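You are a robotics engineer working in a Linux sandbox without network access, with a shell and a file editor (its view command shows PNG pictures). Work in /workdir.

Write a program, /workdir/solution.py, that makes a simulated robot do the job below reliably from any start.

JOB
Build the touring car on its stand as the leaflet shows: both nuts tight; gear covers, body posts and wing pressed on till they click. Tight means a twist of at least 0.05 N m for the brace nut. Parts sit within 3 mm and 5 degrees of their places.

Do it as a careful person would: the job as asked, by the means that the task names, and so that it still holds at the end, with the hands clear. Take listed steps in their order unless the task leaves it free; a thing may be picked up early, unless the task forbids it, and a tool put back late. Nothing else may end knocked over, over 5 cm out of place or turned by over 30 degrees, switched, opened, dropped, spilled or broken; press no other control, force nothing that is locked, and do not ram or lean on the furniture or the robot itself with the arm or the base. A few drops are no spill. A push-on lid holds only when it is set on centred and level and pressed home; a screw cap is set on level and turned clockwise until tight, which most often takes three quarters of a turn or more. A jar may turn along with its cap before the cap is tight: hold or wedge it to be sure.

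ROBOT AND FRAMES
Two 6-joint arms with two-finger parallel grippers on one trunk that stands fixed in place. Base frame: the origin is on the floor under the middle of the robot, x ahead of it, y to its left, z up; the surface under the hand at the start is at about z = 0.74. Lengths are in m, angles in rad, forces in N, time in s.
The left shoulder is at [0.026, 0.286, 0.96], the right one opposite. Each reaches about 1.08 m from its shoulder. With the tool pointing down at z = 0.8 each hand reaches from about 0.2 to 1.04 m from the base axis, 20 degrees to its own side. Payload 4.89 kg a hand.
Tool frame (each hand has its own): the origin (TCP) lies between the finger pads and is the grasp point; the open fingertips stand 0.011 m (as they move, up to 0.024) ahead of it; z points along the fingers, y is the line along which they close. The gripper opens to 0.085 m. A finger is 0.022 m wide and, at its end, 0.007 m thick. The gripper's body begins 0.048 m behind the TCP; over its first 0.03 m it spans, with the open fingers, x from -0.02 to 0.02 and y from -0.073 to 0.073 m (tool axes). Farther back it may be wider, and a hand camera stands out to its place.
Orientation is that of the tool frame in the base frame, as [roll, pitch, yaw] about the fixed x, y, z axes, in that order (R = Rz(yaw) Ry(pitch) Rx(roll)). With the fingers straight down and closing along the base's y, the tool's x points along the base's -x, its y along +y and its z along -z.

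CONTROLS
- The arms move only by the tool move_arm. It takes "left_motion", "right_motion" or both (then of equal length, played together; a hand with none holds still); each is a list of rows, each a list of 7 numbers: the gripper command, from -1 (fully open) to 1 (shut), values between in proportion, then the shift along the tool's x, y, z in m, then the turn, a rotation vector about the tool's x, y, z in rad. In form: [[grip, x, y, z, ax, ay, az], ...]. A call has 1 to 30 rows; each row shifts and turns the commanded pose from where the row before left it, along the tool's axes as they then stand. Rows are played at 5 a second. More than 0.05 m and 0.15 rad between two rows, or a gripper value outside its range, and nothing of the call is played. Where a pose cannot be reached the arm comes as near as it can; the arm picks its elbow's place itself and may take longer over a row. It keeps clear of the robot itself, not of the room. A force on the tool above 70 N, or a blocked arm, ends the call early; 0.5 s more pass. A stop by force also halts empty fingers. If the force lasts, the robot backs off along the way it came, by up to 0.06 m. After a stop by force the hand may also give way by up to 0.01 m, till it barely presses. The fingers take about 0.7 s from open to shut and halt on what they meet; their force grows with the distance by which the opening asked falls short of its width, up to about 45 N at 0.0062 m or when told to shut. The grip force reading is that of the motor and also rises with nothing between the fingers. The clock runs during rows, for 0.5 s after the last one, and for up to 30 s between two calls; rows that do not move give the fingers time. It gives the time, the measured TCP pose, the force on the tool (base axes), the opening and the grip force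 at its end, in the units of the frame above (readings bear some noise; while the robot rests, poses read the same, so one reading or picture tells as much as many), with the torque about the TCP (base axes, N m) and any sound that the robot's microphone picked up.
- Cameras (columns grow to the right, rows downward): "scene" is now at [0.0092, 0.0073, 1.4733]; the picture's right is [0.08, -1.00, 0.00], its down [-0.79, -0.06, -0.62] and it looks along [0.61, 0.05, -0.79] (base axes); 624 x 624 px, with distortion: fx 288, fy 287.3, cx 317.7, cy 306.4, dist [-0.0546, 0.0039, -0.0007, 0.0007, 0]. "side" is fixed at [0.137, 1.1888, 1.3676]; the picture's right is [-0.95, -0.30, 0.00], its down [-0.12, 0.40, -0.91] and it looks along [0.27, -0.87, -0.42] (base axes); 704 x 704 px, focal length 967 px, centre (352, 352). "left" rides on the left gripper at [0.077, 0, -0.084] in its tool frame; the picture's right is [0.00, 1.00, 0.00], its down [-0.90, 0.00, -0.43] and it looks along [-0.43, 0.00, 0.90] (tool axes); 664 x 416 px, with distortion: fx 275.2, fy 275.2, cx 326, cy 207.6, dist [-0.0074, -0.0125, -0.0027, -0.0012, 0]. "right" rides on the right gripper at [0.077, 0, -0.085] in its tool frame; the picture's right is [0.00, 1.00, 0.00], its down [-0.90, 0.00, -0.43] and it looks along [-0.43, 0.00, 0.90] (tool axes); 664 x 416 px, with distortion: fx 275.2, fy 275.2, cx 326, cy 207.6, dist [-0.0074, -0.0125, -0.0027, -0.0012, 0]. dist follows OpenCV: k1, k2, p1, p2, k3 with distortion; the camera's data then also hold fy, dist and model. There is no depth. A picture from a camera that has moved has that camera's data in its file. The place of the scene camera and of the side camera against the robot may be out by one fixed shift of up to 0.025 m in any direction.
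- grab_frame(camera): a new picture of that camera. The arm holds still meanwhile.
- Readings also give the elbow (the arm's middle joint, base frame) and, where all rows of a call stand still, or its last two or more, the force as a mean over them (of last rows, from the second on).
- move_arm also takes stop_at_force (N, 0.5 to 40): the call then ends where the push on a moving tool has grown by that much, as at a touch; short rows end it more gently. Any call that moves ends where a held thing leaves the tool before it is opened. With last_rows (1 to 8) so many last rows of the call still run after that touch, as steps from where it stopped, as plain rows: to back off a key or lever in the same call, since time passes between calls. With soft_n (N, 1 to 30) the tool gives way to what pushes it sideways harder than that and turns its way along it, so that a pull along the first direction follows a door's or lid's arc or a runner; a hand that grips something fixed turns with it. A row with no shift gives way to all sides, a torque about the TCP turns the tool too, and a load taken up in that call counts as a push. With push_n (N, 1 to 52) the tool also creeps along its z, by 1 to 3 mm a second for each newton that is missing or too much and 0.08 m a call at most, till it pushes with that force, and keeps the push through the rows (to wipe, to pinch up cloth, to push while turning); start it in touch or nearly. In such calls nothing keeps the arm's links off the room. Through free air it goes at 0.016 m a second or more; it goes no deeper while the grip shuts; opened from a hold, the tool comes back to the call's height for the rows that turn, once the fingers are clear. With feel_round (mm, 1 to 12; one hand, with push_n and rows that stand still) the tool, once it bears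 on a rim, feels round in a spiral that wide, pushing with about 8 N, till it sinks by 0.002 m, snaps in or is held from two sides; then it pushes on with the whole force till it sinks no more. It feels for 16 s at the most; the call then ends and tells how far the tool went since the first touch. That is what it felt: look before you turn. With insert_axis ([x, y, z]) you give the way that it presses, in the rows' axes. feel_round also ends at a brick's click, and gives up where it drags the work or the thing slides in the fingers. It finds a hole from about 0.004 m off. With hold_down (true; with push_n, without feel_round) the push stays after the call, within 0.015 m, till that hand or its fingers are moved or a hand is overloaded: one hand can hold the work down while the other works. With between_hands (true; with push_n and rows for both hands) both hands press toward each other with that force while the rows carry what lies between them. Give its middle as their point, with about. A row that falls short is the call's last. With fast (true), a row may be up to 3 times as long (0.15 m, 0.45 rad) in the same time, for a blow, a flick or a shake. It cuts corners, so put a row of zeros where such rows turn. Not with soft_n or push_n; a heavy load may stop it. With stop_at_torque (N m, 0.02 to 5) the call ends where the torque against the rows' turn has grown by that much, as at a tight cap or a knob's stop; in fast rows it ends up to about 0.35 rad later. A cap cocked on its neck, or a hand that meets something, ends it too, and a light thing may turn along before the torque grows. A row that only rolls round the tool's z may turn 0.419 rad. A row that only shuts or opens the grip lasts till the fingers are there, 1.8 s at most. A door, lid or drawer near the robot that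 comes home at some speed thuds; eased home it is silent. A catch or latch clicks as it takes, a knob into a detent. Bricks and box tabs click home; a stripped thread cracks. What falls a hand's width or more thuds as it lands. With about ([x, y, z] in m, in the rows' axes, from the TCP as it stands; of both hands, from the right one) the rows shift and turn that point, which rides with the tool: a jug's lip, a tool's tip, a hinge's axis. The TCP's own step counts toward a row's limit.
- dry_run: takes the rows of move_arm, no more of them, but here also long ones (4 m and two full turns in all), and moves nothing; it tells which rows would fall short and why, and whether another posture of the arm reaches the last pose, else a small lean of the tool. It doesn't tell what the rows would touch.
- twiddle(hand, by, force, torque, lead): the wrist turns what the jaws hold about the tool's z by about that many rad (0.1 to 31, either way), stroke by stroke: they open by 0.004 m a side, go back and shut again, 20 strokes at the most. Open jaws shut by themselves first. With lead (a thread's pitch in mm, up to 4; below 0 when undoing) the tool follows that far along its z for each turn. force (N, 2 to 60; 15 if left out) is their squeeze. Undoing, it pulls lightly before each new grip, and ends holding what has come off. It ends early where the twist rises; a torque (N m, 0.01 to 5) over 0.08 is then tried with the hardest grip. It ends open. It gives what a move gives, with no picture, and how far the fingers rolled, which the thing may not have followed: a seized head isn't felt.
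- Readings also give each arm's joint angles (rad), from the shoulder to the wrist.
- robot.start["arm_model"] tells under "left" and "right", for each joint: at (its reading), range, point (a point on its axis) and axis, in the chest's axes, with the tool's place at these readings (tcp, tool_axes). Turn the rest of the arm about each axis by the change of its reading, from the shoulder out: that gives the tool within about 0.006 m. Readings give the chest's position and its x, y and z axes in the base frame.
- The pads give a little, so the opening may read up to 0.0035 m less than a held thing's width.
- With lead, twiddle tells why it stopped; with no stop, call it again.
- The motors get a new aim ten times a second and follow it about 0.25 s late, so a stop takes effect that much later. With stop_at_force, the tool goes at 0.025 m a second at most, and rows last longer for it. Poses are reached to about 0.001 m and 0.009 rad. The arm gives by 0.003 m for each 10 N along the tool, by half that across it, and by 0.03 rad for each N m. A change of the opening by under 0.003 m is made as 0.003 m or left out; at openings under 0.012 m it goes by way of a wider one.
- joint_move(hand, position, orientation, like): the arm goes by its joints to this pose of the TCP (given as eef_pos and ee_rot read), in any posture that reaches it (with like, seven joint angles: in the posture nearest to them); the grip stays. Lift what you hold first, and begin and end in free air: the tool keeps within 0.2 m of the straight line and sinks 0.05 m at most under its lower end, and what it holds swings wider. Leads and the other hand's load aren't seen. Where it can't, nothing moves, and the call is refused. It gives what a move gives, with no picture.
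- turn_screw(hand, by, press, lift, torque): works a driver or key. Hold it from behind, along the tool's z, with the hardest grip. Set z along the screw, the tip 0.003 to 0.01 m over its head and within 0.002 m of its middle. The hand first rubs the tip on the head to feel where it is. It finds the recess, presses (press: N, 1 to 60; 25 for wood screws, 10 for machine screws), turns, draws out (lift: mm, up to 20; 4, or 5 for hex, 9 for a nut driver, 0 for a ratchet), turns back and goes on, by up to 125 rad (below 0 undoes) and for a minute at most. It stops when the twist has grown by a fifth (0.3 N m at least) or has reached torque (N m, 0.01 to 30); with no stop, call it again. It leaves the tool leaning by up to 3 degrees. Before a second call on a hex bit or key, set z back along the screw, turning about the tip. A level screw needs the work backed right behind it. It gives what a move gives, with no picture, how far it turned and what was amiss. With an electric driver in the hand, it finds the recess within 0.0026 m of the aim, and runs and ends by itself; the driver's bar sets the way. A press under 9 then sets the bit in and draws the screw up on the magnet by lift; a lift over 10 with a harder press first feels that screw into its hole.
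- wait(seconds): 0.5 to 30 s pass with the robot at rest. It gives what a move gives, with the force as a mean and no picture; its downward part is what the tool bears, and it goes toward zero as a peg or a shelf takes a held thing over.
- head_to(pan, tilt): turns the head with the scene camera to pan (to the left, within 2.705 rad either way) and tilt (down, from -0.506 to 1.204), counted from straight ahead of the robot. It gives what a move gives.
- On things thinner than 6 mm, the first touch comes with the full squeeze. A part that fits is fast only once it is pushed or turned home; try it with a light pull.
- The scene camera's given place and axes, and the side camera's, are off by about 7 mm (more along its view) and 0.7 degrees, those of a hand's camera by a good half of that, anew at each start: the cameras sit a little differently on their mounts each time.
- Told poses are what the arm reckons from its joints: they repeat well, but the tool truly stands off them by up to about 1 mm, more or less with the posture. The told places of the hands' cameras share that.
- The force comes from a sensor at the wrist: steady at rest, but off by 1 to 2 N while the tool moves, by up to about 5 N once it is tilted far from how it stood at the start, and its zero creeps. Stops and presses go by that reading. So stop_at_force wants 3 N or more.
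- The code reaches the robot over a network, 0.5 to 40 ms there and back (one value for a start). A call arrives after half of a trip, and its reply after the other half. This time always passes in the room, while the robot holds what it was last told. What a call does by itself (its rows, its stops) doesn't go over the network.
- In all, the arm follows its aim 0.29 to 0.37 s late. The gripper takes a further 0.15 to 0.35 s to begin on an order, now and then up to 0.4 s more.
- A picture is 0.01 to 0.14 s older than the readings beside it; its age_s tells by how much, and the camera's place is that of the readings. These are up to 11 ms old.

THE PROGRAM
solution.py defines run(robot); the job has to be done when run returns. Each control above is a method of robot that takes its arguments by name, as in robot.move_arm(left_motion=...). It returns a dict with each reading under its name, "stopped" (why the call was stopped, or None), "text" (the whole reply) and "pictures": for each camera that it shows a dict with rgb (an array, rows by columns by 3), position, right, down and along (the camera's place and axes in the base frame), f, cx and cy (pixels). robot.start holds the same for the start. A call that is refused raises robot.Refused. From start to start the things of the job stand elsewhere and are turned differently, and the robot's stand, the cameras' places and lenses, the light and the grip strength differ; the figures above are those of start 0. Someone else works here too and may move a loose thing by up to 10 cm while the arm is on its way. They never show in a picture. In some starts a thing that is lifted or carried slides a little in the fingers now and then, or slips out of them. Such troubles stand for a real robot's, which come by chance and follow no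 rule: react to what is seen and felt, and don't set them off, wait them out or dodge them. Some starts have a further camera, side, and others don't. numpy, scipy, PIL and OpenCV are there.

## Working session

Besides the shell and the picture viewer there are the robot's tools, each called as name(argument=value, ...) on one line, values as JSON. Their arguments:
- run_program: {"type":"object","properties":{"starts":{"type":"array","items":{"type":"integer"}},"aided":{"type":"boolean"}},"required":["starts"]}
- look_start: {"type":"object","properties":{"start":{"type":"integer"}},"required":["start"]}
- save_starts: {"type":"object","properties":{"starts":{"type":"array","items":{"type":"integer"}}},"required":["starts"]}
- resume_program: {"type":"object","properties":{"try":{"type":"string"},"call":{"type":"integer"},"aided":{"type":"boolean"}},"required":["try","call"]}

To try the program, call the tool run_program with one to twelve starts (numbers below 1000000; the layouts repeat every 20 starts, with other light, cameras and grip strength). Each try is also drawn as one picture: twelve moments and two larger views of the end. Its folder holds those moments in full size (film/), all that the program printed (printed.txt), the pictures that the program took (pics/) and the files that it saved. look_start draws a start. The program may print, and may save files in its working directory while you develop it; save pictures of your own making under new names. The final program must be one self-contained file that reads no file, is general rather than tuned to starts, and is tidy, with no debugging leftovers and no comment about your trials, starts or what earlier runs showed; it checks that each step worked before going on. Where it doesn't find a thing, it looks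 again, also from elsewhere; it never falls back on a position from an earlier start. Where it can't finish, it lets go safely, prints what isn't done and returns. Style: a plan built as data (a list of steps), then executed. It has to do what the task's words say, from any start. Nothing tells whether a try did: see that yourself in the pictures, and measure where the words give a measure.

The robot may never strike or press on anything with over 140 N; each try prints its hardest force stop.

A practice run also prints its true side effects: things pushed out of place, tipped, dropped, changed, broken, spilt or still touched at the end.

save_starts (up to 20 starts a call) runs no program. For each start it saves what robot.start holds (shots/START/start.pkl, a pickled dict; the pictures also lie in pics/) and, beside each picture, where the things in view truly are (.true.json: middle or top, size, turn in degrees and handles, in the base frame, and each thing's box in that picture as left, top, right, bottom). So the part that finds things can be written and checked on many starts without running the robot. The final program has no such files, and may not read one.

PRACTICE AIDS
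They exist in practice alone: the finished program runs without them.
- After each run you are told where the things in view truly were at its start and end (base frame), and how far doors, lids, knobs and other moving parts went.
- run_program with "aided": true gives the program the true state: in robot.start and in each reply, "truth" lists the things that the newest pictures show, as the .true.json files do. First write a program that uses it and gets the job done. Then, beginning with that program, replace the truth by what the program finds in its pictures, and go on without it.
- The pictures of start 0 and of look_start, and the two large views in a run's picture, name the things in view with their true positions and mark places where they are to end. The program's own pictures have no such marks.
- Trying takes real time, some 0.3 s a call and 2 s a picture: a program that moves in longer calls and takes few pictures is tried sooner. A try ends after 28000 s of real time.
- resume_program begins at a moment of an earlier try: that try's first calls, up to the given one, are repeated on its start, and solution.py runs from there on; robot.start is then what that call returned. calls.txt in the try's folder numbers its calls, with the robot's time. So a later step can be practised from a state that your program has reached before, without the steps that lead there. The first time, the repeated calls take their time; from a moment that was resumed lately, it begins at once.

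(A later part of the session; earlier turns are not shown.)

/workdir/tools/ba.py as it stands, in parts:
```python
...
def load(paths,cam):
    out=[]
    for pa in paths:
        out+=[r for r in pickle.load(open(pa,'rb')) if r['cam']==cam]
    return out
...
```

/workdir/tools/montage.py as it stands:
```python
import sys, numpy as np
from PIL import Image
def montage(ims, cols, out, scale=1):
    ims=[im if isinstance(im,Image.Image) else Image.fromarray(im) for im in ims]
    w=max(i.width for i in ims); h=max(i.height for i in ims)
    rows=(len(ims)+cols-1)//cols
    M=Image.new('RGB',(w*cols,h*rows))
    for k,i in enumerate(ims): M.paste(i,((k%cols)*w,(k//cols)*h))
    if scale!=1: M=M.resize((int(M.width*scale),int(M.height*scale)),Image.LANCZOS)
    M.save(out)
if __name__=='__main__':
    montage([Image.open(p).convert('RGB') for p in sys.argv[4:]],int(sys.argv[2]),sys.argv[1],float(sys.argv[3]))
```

run_program(starts=[7,10,11,12,13,14,15,16,17,18,19], aided=true)

```text
start 7: the program ran to its end; ended at 92 s after 55 calls; force stops 0; side effects: none; picture: runs/012_start7/film.png
truly, at the start (base frame, m): drive battery middle [0.635, 0.182, 0.757], turned -90.0 degrees; battery brace middle [0.615, 0.078, 0.754], turned -56.0 degrees; receiver middle [0.751, -0.134, 0.756], turned -4.0 degrees; steering servo middle [0.635, -0.099, 0.764], turned -90.0 degrees; speed control middle [0.615, -0.051, 0.758], turned -177.0 degrees; drive motor middle [0.615, -0.175, 0.762], turned -78.0 degrees; wheel axle middle [0.832, 0.133, 0.778], turned -90.0 degrees; wheel axle middle [0.832, -0.351, 0.778], turned -90.0 degrees; drive shaft middle [0.634, -0.376, 0.769], turned -90.0 degrees; top deck middle [0.702, -0.108, 0.762],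 turned -90.0 degrees; foam bumper middle [0.699, 0.124, 0.756], turned 0.0 degrees; brace nut middle [0.786, 0.232, 0.754], turned -22.0 degrees; brace nut middle [0.691, -0.441, 0.754], turned 10.0 degrees; gear cover middle [0.85, 0.253, 0.755], turned 51.0 degrees; gear cover middle [0.786, -0.476, 0.754], turned 127.0 degrees; body post middle [0.736, 0.247, 0.754], turned -132.0 degrees
truly, at the end (base frame, m): drive battery middle [0.635, 0.182, 0.757], turned -90.0 degrees; battery brace middle [0.615, 0.078, 0.754], turned -56.0 degrees; receiver middle [0.751, -0.134, 0.756], turned -4.0 degrees; steering servo middle [0.635, -0.099, 0.764], turned -90.0 degrees; speed control middle [0.615, -0.051, 0.758], turned -177.0 degrees; drive motor middle [0.615, -0.175, 0.762], turned -78.0 degrees; wheel axle middle [0.832, 0.133, 0.778], turned -90.0 degrees; wheel axle middle [0.832, -0.351, 0.778], turned -90.0 degrees; drive shaft middle [0.634, -0.376, 0.769], turned -90.0 degrees; top deck middle [0.702, -0.108, 0.762], turned -90.0 degrees; foam bumper middle [0.699, 0.124, 0.756], turned 0.0 degrees; brace nut middle [0.786, 0.232, 0.754], turned -22.0 degrees; brace nut middle [0.691, -0.441, 0.754], turned 10.0 degrees; gear cover middle [0.85, 0.253, 0.755], turned 51.0 degrees; gear cover middle [0.786, -0.476, 0.754], turned 127.0 degrees; body post middle [0.736, 0.247, 0.754], turned -132.0 degrees
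[ 832. -108.  748.]

start 10: the program ran to its end; ended at 89 s after 55 calls; force stops 0; side effects: none; picture: runs/012_start10/film.png
truly, at the start (base frame, m): drive battery middle [0.585, 0.232, 0.757], turned -90.0 degrees; battery brace middle [0.587, 0.037, 0.759], turned 74.0 degrees; receiver middle [0.69, -0.038, 0.756], turned -10.0 degrees; steering servo middle [0.702, 0.065, 0.764], turned 173.0 degrees; speed control middle [0.576, -0.064, 0.758], turned 82.0 degrees; drive motor middle [0.584, -0.191, 0.765], turned -90.0 degrees; wheel axle middle [0.782, 0.183, 0.778], turned -90.0 degrees; wheel axle middle [0.782, -0.301, 0.778], turned -90.0 degrees; drive shaft middle [0.584, -0.326, 0.769], turned -90.0 degrees; top deck middle [0.652, -0.058, 0.762], turned -90.0 degrees; foam bumper middle [0.682, 0.26, 0.756], turned 112.0 degrees; brace nut middle [0.521, 0.149, 0.746], turned 50.0 degrees; brace nut middle [0.796, -0.476, 0.746], turned 147.0 degrees; gear cover middle [0.891, 0.309, 0.751], turned 82.0 degrees; gear cover middle [0.727, -0.483, 0.747], turned -88.0 degrees; body post middle [0.715, 0.326, 0.747], turned -17.0 degrees
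truly, at the end (base frame, m): drive battery middle [0.585, 0.232, 0.757], turned -90.0 degrees; battery brace middle [0.587, 0.037, 0.759], turned 74.0 degrees; receiver middle [0.69, -0.038, 0.756], turned -10.0 degrees; steering servo middle [0.702, 0.065, 0.764], turned 173.0 degrees; speed control middle [0.576, -0.064, 0.758], turned 82.0 degrees; drive motor middle [0.584, -0.191, 0.765], turned -90.0 degrees; wheel axle middle [0.782, 0.183, 0.778], turned -90.0 degrees; wheel axle middle [0.782, -0.301, 0.778], turned -90.0 degrees; drive shaft middle [0.584, -0.326, 0.769], turned -90.0 degrees; top deck middle [0.652, -0.058, 0.762], turned -90.0 degrees; foam bumper middle [0.682, 0.26, 0.756], turned 112.0 degrees; brace nut middle [0.521, 0.149, 0.746], turned 50.0 degrees; brace nut middle [0.796, -0.476, 0.746], turned 147.0 degrees; gear cover middle [0.891, 0.309, 0.751], turned 82.0 degrees; gear cover middle [0.727, -0.483, 0.747], turned -88.0 degrees; body post middle [0.715, 0.326, 0.747], turned -17.0 degrees
[782. -58. 748.]

start 11: the program ran to its end; ended at 92 s after 55 calls; force stops 0; side effects: none; picture: runs/012_start11/film.png
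truly, at the start (base frame, m): drive battery middle [0.572, 0.353, 0.757], turned -143.0 degrees; battery brace middle [0.565, 0.208, 0.754], turned 152.0 degrees; receiver middle [0.691, 0.156, 0.756], turned -18.0 degrees; steering servo middle [0.551, 0.009, 0.764], turned 57.0 degrees; speed control middle [0.603, -0.015, 0.758], turned -91.0 degrees; drive motor middle [0.584, -0.091, 0.765], turned -90.0 degrees; wheel axle middle [0.782, 0.283, 0.778], turned -90.0 degrees; wheel axle middle [0.782, -0.201, 0.778], turned -90.0 degrees; drive shaft middle [0.584, -0.226, 0.769], turned -90.0 degrees; top deck middle [0.652, 0.042, 0.762], turned -90.0 degrees; foam bumper middle [0.65, 0.274, 0.756], turned 0.0 degrees; brace nut middle [0.891, 0.409, 0.746], turned -102.0 degrees; brace nut middle [0.65, -0.264, 0.754], turned -25.0 degrees; gear cover middle [0.832, 0.364, 0.755], turned -90.0 degrees; gear cover middle [0.761, -0.306, 0.755], turned -172.0 degrees; body post middle [0.545, 0.415, 0.749], turned 11.0 degrees
truly, at the end (base frame, m): drive battery middle [0.572, 0.353, 0.757], turned -143.0 degrees; battery brace middle [0.565, 0.208, 0.754], turned 152.0 degrees; receiver middle [0.691, 0.156, 0.756], turned -18.0 degrees; steering servo middle [0.551, 0.009, 0.764], turned 57.0 degrees; speed control middle [0.603, -0.015, 0.758], turned -91.0 degrees; drive motor middle [0.584, -0.091, 0.765], turned -90.0 degrees; wheel axle middle [0.782, 0.283, 0.778], turned -90.0 degrees; wheel axle middle [0.782, -0.201, 0.778], turned -90.0 degrees; drive shaft middle [0.584, -0.226, 0.769], turned -90.0 degrees; top deck middle [0.652, 0.042, 0.762], turned -90.0 degrees; foam bumper middle [0.65, 0.274, 0.756], turned 0.0 degrees; brace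 nut middle [0.891, 0.409, 0.746], turned -102.0 degrees; brace nut middle [0.65, -0.264, 0.754], turned -25.0 degrees; gear cover middle [0.832, 0.364, 0.755], turned -90.0 degrees; gear cover middle [0.761, -0.306, 0.755], turned -172.0 degrees; body post middle [0.545, 0.415, 0.749], turned 11.0 degrees
[782.  42. 748.]

start 12: the program ran to its end; ended at 91 s after 55 calls; force stops 0; side effects: none; picture: runs/012_start12/film.png
truly, at the start (base frame, m): drive battery middle [0.435, 0.282, 0.757], turned -90.0 degrees; battery brace middle [0.407, 0.181, 0.754], turned -70.0 degrees; receiver middle [0.565, 0.095, 0.756], turned 35.0 degrees; steering servo middle [0.462, -0.109, 0.764], turned 27.0 degrees; speed control middle [0.544, 0.035, 0.758], turned -175.0 degrees; drive motor middle [0.437, -0.045, 0.762], turned 4.0 degrees; wheel axle middle [0.632, 0.233, 0.778], turned -90.0 degrees; wheel axle middle [0.632, -0.251, 0.778], turned -90.0 degrees; drive shaft middle [0.434, -0.276, 0.769], turned -90.0 degrees; top deck middle [0.502, -0.008, 0.762], turned -90.0 degrees; foam bumper middle [0.721, 0.063, 0.756], turned -162.0 degrees; brace nut middle [0.634, 0.346, 0.754], turned -43.0 degrees; brace nut middle [0.648, -0.417, 0.746], turned 161.0 degrees; gear cover middle [0.702, 0.346, 0.755], turned -65.0 degrees; gear cover middle [0.515, -0.387, 0.751], turned -179.0 degrees; body post middle [0.537, 0.33, 0.754], turned 55.0 degrees
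truly, at the end (base frame, m): drive battery middle [0.435, 0.282, 0.757], turned -90.0 degrees; battery brace middle [0.407, 0.181, 0.754], turned -70.0 degrees; receiver middle [0.565, 0.095, 0.756], turned 35.0 degrees; steering servo middle [0.462, -0.109, 0.764], turned 27.0 degrees; speed control middle [0.544, 0.035, 0.758], turned -175.0 degrees; drive motor middle [0.437, -0.045, 0.762], turned 4.0 degrees; wheel axle middle [0.632, 0.233, 0.778], turned -90.0 degrees; wheel axle middle [0.632, -0.251, 0.778], turned -90.0 degrees; drive shaft middle [0.434, -0.276, 0.769], turned -90.0 degrees; top deck middle [0.502, -0.008, 0.762], turned -90.0 degrees; foam bumper middle [0.721, 0.063, 0.756], turned -162.0 degrees; brace nut middle [0.634, 0.346, 0.754], turned -43.0 degrees; brace nut middle [0.648, -0.417, 0.746], turned 161.0 degrees; gear cover middle [0.702, 0.346, 0.755], turned -65.0 degrees; gear cover middle [0.515, -0.387, 0.751], turned -179.0 degrees; body post middle [0.537, 0.33, 0.754], turned 55.0 degrees
[632.  -8. 748.]

start 13: the program ran to its end; ended at 89 s after 55 calls; force stops 0; side effects: none; picture: runs/012_start13/film.png
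truly, at the start (base frame, m): drive battery middle [0.535, 0.332, 0.757], turned -90.0 degrees; battery brace middle [0.535, 0.207, 0.762], turned -90.0 degrees; receiver middle [0.745, 0.218, 0.756], turned 157.0 degrees; steering servo middle [0.507, 0.053, 0.764], turned 114.0 degrees; speed control middle [0.562, 0.055, 0.758], turned 7.0 degrees; drive motor middle [0.534, -0.091, 0.765], turned -90.0 degrees; wheel axle middle [0.732, 0.283, 0.778], turned -90.0 degrees; wheel axle middle [0.732, -0.201, 0.778], turned -90.0 degrees; drive shaft middle [0.534, -0.226, 0.769], turned -90.0 degrees; top deck middle [0.602, 0.042, 0.762], turned -90.0 degrees; foam bumper middle [0.599, 0.274, 0.756], turned 0.0 degrees; brace nut middle [0.77, 0.444, 0.746], turned 173.0 degrees; brace nut middle [0.787, -0.357, 0.746], turned -7.0 degrees; gear cover middle [0.835, 0.391, 0.752], turned 74.0 degrees; gear cover middle [0.723, -0.269, 0.755], turned -2.0 degrees; body post middle [0.465, 0.2, 0.747], turned 43.0 degrees
truly, at the end (base frame, m): drive battery middle [0.535, 0.332, 0.757], turned -90.0 degrees; battery brace middle [0.535, 0.207, 0.762], turned -90.0 degrees; receiver middle [0.745, 0.218, 0.756], turned 157.0 degrees; steering servo middle [0.507, 0.053, 0.764], turned 114.0 degrees; speed control middle [0.562, 0.055, 0.758], turned 7.0 degrees; drive motor middle [0.534, -0.091, 0.765], turned -90.0 degrees; wheel axle middle [0.732, 0.283, 0.778], turned -90.0 degrees; wheel axle middle [0.732, -0.201, 0.778], turned -90.0 degrees; drive shaft middle [0.534, -0.226, 0.769], turned -90.0 degrees; top deck middle [0.602, 0.042, 0.762], turned -90.0 degrees; foam bumper middle [0.599, 0.274, 0.756], turned 0.0 degrees; brace nut middle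 [0.77, 0.444, 0.746], turned 173.0 degrees; brace nut middle [0.787, -0.357, 0.746], turned -7.0 degrees; gear cover middle [0.835, 0.391, 0.752], turned 74.0 degrees; gear cover middle [0.723, -0.269, 0.755], turned -2.0 degrees; body post middle [0.465, 0.2, 0.747], turned 43.0 degrees
[732.  42. 748.]

start 14: the program ran to its end; ended at 87 s after 55 calls; force stops 0; side effects: none; picture: runs/012_start14/film.png
truly, at the start (base frame, m): drive battery middle [0.535, 0.182, 0.757], turned -90.0 degrees; battery brace middle [0.557, 0.036, 0.758], turned 106.0 degrees; receiver middle [0.653, -0.195, 0.756], turned 100.0 degrees; steering servo middle [0.518, -0.15, 0.764], turned 26.0 degrees; speed control middle [0.64, 0.037, 0.758], turned -82.0 degrees; drive motor middle [0.534, -0.241, 0.765], turned -90.0 degrees; wheel axle middle [0.732, 0.132, 0.778], turned -90.0 degrees; wheel axle middle [0.687, -0.338, 0.778], turned 89.0 degrees; drive shaft middle [0.534, -0.376, 0.769], turned -90.0 degrees; top deck middle [0.602, -0.108, 0.762], turned -90.0 degrees; foam bumper middle [0.59, 0.165, 0.756], turned 161.0 degrees; brace nut middle [0.584, 0.247, 0.754], turned -143.0 degrees; brace nut middle [0.706, -0.531, 0.746], turned 2.0 degrees; gear cover middle [0.768, 0.255, 0.755], turned -38.0 degrees; gear cover middle [0.77, -0.529, 0.747], turned 152.0 degrees; body post middle [0.472, 0.256, 0.746], turned -154.0 degrees
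truly, at the end (base frame, m): drive battery middle [0.535, 0.182, 0.757], turned -90.0 degrees; battery brace middle [0.557, 0.036, 0.758], turned 106.0 degrees; receiver middle [0.653, -0.195, 0.756], turned 100.0 degrees; steering servo middle [0.518, -0.15, 0.764], turned 26.0 degrees; speed control middle [0.64, 0.037, 0.758], turned -82.0 degrees; drive motor middle [0.534, -0.241, 0.765], turned -90.0 degrees; wheel axle middle [0.732, 0.132, 0.778], turned -90.0 degrees; wheel axle middle [0.687, -0.338, 0.778], turned 89.0 degrees; drive shaft middle [0.534, -0.376, 0.769], turned -90.0 degrees; top deck middle [0.602, -0.108, 0.762], turned -90.0 degrees; foam bumper middle [0.59, 0.165, 0.756], turned 161.0 degrees; brace nut middle [0.584, 0.247, 0.754], turned -143.0 degrees; brace nut middle [0.706, -0.531, 0.746], turned 2.0 degrees; gear cover middle [0.768, 0.255, 0.755], turned -38.0 degrees; gear cover middle [0.77, -0.529, 0.747], turned 152.0 degrees; body post middle [0.472, 0.256, 0.746], turned -154.0 degrees
[ 732. -108.  748.]

start 15: the program ran to its end; ended at 91 s after 55 calls; force stops 0; side effects: none; picture: runs/012_start15/film.png
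truly, at the start (base frame, m): drive battery middle [0.561, 0.277, 0.757], turned 13.0 degrees; battery brace middle [0.585, 0.157, 0.762], turned -90.0 degrees; receiver middle [0.821, 0.121, 0.756], turned 92.0 degrees; steering servo middle [0.692, -0.046, 0.764], turned -18.0 degrees; speed control middle [0.614, -0.044, 0.758], turned 87.0 degrees; drive motor middle [0.584, -0.141, 0.765], turned -90.0 degrees; wheel axle middle [0.782, 0.233, 0.778], turned -90.0 degrees; wheel axle middle [0.782, -0.251, 0.778], turned -90.0 degrees; drive shaft middle [0.584, -0.276, 0.769], turned -90.0 degrees; top deck middle [0.652, -0.008, 0.762], turned -90.0 degrees; foam bumper middle [0.65, 0.224, 0.756], turned 0.0 degrees; brace nut middle [0.857, 0.337, 0.754], turned -83.0 degrees; brace nut middle [0.801, -0.384, 0.746], turned -56.0 degrees; gear cover middle [0.796, 0.313, 0.755], turned -148.0 degrees; gear cover middle [0.667, -0.423, 0.747], turned -104.0 degrees; body post middle [0.671, 0.335, 0.754], turned -20.0 degrees
truly, at the end (base frame, m): drive battery middle [0.561, 0.277, 0.757], turned 13.0 degrees; battery brace middle [0.585, 0.157, 0.762], turned -90.0 degrees; receiver middle [0.821, 0.121, 0.756], turned 92.0 degrees; steering servo middle [0.692, -0.046, 0.764], turned -18.0 degrees; speed control middle [0.614, -0.044, 0.758], turned 87.0 degrees; drive motor middle [0.584, -0.141, 0.765], turned -90.0 degrees; wheel axle middle [0.782, 0.233, 0.778], turned -90.0 degrees; wheel axle middle [0.782, -0.251, 0.778], turned -90.0 degrees; drive shaft middle [0.584, -0.276, 0.769], turned -90.0 degrees; top deck middle [0.652, -0.008, 0.762], turned -90.0 degrees; foam bumper middle [0.65, 0.224, 0.756], turned 0.0 degrees; brace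 nut middle [0.857, 0.337, 0.754], turned -83.0 degrees; brace nut middle [0.801, -0.384, 0.746], turned -56.0 degrees; gear cover middle [0.796, 0.313, 0.755], turned -148.0 degrees; gear cover middle [0.667, -0.423, 0.747], turned -104.0 degrees; body post middle [0.671, 0.335, 0.754], turned -20.0 degrees
[782.  -8. 748.]

start 16: the program ran to its end; ended at 89 s after 55 calls; force stops 0; side effects: none; picture: runs/012_start16/film.png
truly, at the start (base frame, m): drive battery middle [0.485, 0.182, 0.757], turned -90.0 degrees; battery brace middle [0.459, 0.048, 0.758], turned 153.0 degrees; receiver middle [0.757, -0.11, 0.756], turned -153.0 degrees; steering servo middle [0.462, -0.093, 0.764], turned 80.0 degrees; speed control middle [0.731, 0.085, 0.758], turned -7.0 degrees; drive motor middle [0.484, -0.241, 0.765], turned -90.0 degrees; wheel axle middle [0.673, 0.229, 0.778], turned -89.0 degrees; wheel axle middle [0.731, -0.375, 0.778], turned -2.0 degrees; drive shaft middle [0.484, -0.376, 0.769], turned -90.0 degrees; top deck middle [0.552, -0.108, 0.762], turned -90.0 degrees; foam bumper middle [0.55, 0.124, 0.756], turned 0.0 degrees; brace nut middle [0.534, 0.249, 0.754], turned 101.0 degrees; brace nut middle [0.581, -0.484, 0.746], turned 30.0 degrees; gear cover middle [0.787, 0.237, 0.753], turned -165.0 degrees; gear cover middle [0.653, -0.497, 0.751], turned 92.0 degrees; body post middle [0.479, 0.246, 0.754], turned 70.0 degrees
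truly, at the end (base frame, m): drive battery middle [0.485, 0.182, 0.757], turned -90.0 degrees; battery brace middle [0.459, 0.048, 0.758], turned 153.0 degrees; receiver middle [0.757, -0.11, 0.756], turned -153.0 degrees; steering servo middle [0.462, -0.093, 0.764], turned 80.0 degrees; speed control middle [0.731, 0.085, 0.758], turned -7.0 degrees; drive motor middle [0.484, -0.241, 0.765], turned -90.0 degrees; wheel axle middle [0.673, 0.229, 0.778], turned -89.0 degrees; wheel axle middle [0.731, -0.375, 0.778], turned -2.0 degrees; drive shaft middle [0.484, -0.376, 0.769], turned -90.0 degrees; top deck middle [0.552, -0.108, 0.762], turned -90.0 degrees; foam bumper middle [0.55, 0.124, 0.756], turned 0.0 degrees; brace nut middle [0.534, 0.249, 0.754], turned 101.0 degrees; brace nut middle [0.581, -0.484, 0.746], turned 30.0 degrees; gear cover middle [0.787, 0.237, 0.753], turned -165.0 degrees; gear cover middle [0.653, -0.497, 0.751], turned 92.0 degrees; body post middle [0.479, 0.246, 0.754], turned 70.0 degrees
[ 682. -108.  748.]

start 17: the program ran to its end; ended at 90 s after 55 calls; force stops 0; side effects: none; picture: runs/012_start17/film.png
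truly, at the start (base frame, m): drive battery middle [0.647, 0.355, 0.757], turned 10.0 degrees; battery brace middle [0.517, 0.216, 0.76], turned -114.0 degrees; receiver middle [0.662, -0.074, 0.756], turned -99.0 degrees; steering servo middle [0.535, 0.051, 0.764], turned -90.0 degrees; speed control middle [0.535, -0.01, 0.758], turned -90.0 degrees; drive motor middle [0.534, -0.091, 0.765], turned -90.0 degrees; wheel axle middle [0.732, 0.283, 0.778], turned -90.0 degrees; wheel axle middle [0.732, -0.201, 0.778], turned -90.0 degrees; drive shaft middle [0.534, -0.226, 0.769], turned -90.0 degrees; top deck middle [0.602, 0.042, 0.762], turned -90.0 degrees; foam bumper middle [0.52, 0.308, 0.756], turned 101.0 degrees; brace nut middle [0.658, 0.42, 0.746], turned 32.0 degrees; brace nut middle [0.782, -0.316, 0.754], turned -147.0 degrees; gear cover middle [0.782, 0.364, 0.755], turned -90.0 degrees; gear cover middle [0.693, -0.356, 0.747], turned -158.0 degrees; body post middle [0.721, 0.408, 0.754], turned 142.0 degrees
truly, at the end (base frame, m): drive battery middle [0.647, 0.355, 0.757], turned 10.0 degrees; battery brace middle [0.517, 0.216, 0.76], turned -114.0 degrees; receiver middle [0.662, -0.074, 0.756], turned -99.0 degrees; steering servo middle [0.535, 0.051, 0.764], turned -90.0 degrees; speed control middle [0.535, -0.01, 0.758], turned -90.0 degrees; drive motor middle [0.534, -0.091, 0.765], turned -90.0 degrees; wheel axle middle [0.732, 0.283, 0.778], turned -90.0 degrees; wheel axle middle [0.732, -0.201, 0.778], turned -90.0 degrees; drive shaft middle [0.534, -0.226, 0.769], turned -90.0 degrees; top deck middle [0.602, 0.042, 0.762], turned -90.0 degrees; foam bumper middle [0.52, 0.308, 0.756], turned 101.0 degrees; brace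 nut middle [0.658, 0.42, 0.746], turned 32.0 degrees; brace nut middle [0.782, -0.316, 0.754], turned -147.0 degrees; gear cover middle [0.782, 0.364, 0.755], turned -90.0 degrees; gear cover middle [0.693, -0.356, 0.747], turned -158.0 degrees; body post middle [0.721, 0.408, 0.754], turned 142.0 degrees
[732.  42. 748.]

start 18: the program ran to its end; ended at 94 s after 55 calls; force stops 0; side effects: none; picture: runs/012_start18/film.png
truly, at the start (base frame, m): drive battery middle [0.435, 0.382, 0.757], turned -90.0 degrees; battery brace middle [0.411, 0.232, 0.754], turned 53.0 degrees; receiver middle [0.588, -0.068, 0.756], turned -49.0 degrees; steering servo middle [0.546, 0.141, 0.764], turned -103.0 degrees; speed control middle [0.435, 0.04, 0.758], turned -90.0 degrees; drive motor middle [0.434, -0.041, 0.765], turned -90.0 degrees; wheel axle middle [0.632, 0.333, 0.778], turned -90.0 degrees; wheel axle middle [0.632, -0.151, 0.778], turned -90.0 degrees; drive shaft middle [0.434, -0.176, 0.769], turned -90.0 degrees; top deck middle [0.502, 0.092, 0.762], turned -90.0 degrees; foam bumper middle [0.499, 0.324, 0.756], turned 0.0 degrees; brace nut middle [0.386, 0.465, 0.746], turned 73.0 degrees; brace nut middle [0.677, -0.318, 0.746], turned -128.0 degrees; gear cover middle [0.642, 0.433, 0.755], turned 53.0 degrees; gear cover middle [0.472, -0.309, 0.747], turned -7.0 degrees; body post middle [0.541, 0.438, 0.754], turned 101.0 degrees
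truly, at the end (base frame, m): drive battery middle [0.435, 0.382, 0.757], turned -90.0 degrees; battery brace middle [0.411, 0.232, 0.754], turned 53.0 degrees; receiver middle [0.588, -0.068, 0.756], turned -49.0 degrees; steering servo middle [0.546, 0.141, 0.764], turned -103.0 degrees; speed control middle [0.435, 0.04, 0.758], turned -90.0 degrees; drive motor middle [0.434, -0.041, 0.765], turned -90.0 degrees; wheel axle middle [0.632, 0.333, 0.778], turned -90.0 degrees; wheel axle middle [0.632, -0.151, 0.778], turned -90.0 degrees; drive shaft middle [0.434, -0.176, 0.769], turned -90.0 degrees; top deck middle [0.502, 0.092, 0.762], turned -90.0 degrees; foam bumper middle [0.499, 0.324, 0.756], turned 0.0 degrees; brace nut middle [0.386, 0.465, 0.746], turned 73.0 degrees; brace nut middle [0.677, -0.318, 0.746], turned -128.0 degrees; gear cover middle [0.642, 0.433, 0.755], turned 53.0 degrees; gear cover middle [0.472, -0.309, 0.747], turned -7.0 degrees; body post middle [0.541, 0.438, 0.754], turned 101.0 degrees
[632.  92. 748.]

start 19: the program ran to its end; ended at 90 s after 55 calls; force stops 0; side effects: none; picture: runs/012_start19/film.png
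truly, at the start (base frame, m): drive battery middle [0.478, 0.32, 0.757], turned 97.0 degrees; battery brace middle [0.593, -0.027, 0.754], turned 79.0 degrees; receiver middle [0.672, 0.218, 0.756], turned -170.0 degrees; steering servo middle [0.476, 0.217, 0.764], turned -41.0 degrees; speed control middle [0.46, 0.119, 0.758], turned -9.0 degrees; drive motor middle [0.486, -0.091, 0.765], turned -90.0 degrees; wheel axle middle [0.682, 0.283, 0.778], turned -90.0 degrees; wheel axle middle [0.699, -0.201, 0.778], turned -90.0 degrees; drive shaft middle [0.484, -0.226, 0.769], turned -90.0 degrees; top deck middle [0.552, 0.042, 0.762], turned -90.0 degrees; foam bumper middle [0.55, 0.322, 0.756], turned 152.0 degrees; brace nut middle [0.427, 0.322, 0.746], turned -27.0 degrees; brace nut middle [0.616, -0.377, 0.746], turned -169.0 degrees; gear cover middle [0.677, 0.41, 0.754], turned 177.0 degrees; gear cover middle [0.744, -0.35, 0.751], turned 125.0 degrees; body post middle [0.741, 0.419, 0.746], turned 76.0 degrees
truly, at the end (base frame, m): drive battery middle [0.478, 0.32, 0.757], turned 97.0 degrees; battery brace middle [0.593, -0.027, 0.754], turned 79.0 degrees; receiver middle [0.672, 0.218, 0.756], turned -170.0 degrees; steering servo middle [0.476, 0.217, 0.764], turned -41.0 degrees; speed control middle [0.46, 0.119, 0.758], turned -9.0 degrees; drive motor middle [0.486, -0.091, 0.765], turned -90.0 degrees; wheel axle middle [0.682, 0.283, 0.778], turned -90.0 degrees; wheel axle middle [0.699, -0.201, 0.778], turned -90.0 degrees; drive shaft middle [0.484, -0.226, 0.769], turned -90.0 degrees; top deck middle [0.552, 0.042, 0.762], turned -90.0 degrees; foam bumper middle [0.55, 0.322, 0.756], turned 152.0 degrees; brace nut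 middle [0.427, 0.322, 0.746], turned -27.0 degrees; brace nut middle [0.616, -0.377, 0.746], turned -169.0 degrees; gear cover middle [0.677, 0.41, 0.754], turned 177.0 degrees; gear cover middle [0.744, -0.35, 0.751], turned 125.0 degrees; body post middle [0.741, 0.419, 0.746], turned 76.0 degrees
[682.  42. 748.]
```

```bash
cd /workdir; mkdir -p data; for k in 0 1 2 3 4 5 6 8 9; do cp runs/011_start$k/log.pkl data/s$k.pkl; done; for k in 7 10 11 12 13 14 15 16 17 18 19; do cp runs/012_start$k/log.pkl data/s$k.pkl; done; python3 - <<'E'
import pickle,sys
sys.path.insert(0,'tools')
from montage import montage
from PIL import Image
D=pickle.load(open('data/s2.pkl','rb'))
L=[r for r in D['log'] if r['tag']=='survey']
ims=[Image.fromarray(L[i]['pic']['rgb']).rotate(180).crop((0,100,664,416)) for i in (5,0,6,11,3,2,8,9)]
montage([ims[0],ims[3],ims[1],ims[2],ims[4],ims[7],ims[5],ims[6]],2,'tmp/a.png')
print(sorted(set(t['name'] for t in D['things'])),len(D['things']))
E
```

```text
['battery brace', 'body post', 'brace nut', 'drive battery', 'drive motor', 'drive shaft', 'foam bumper', 'gear cover', 'receiver', 'speed control', 'steering servo', 'top deck', 'wheel axle'] 16
```

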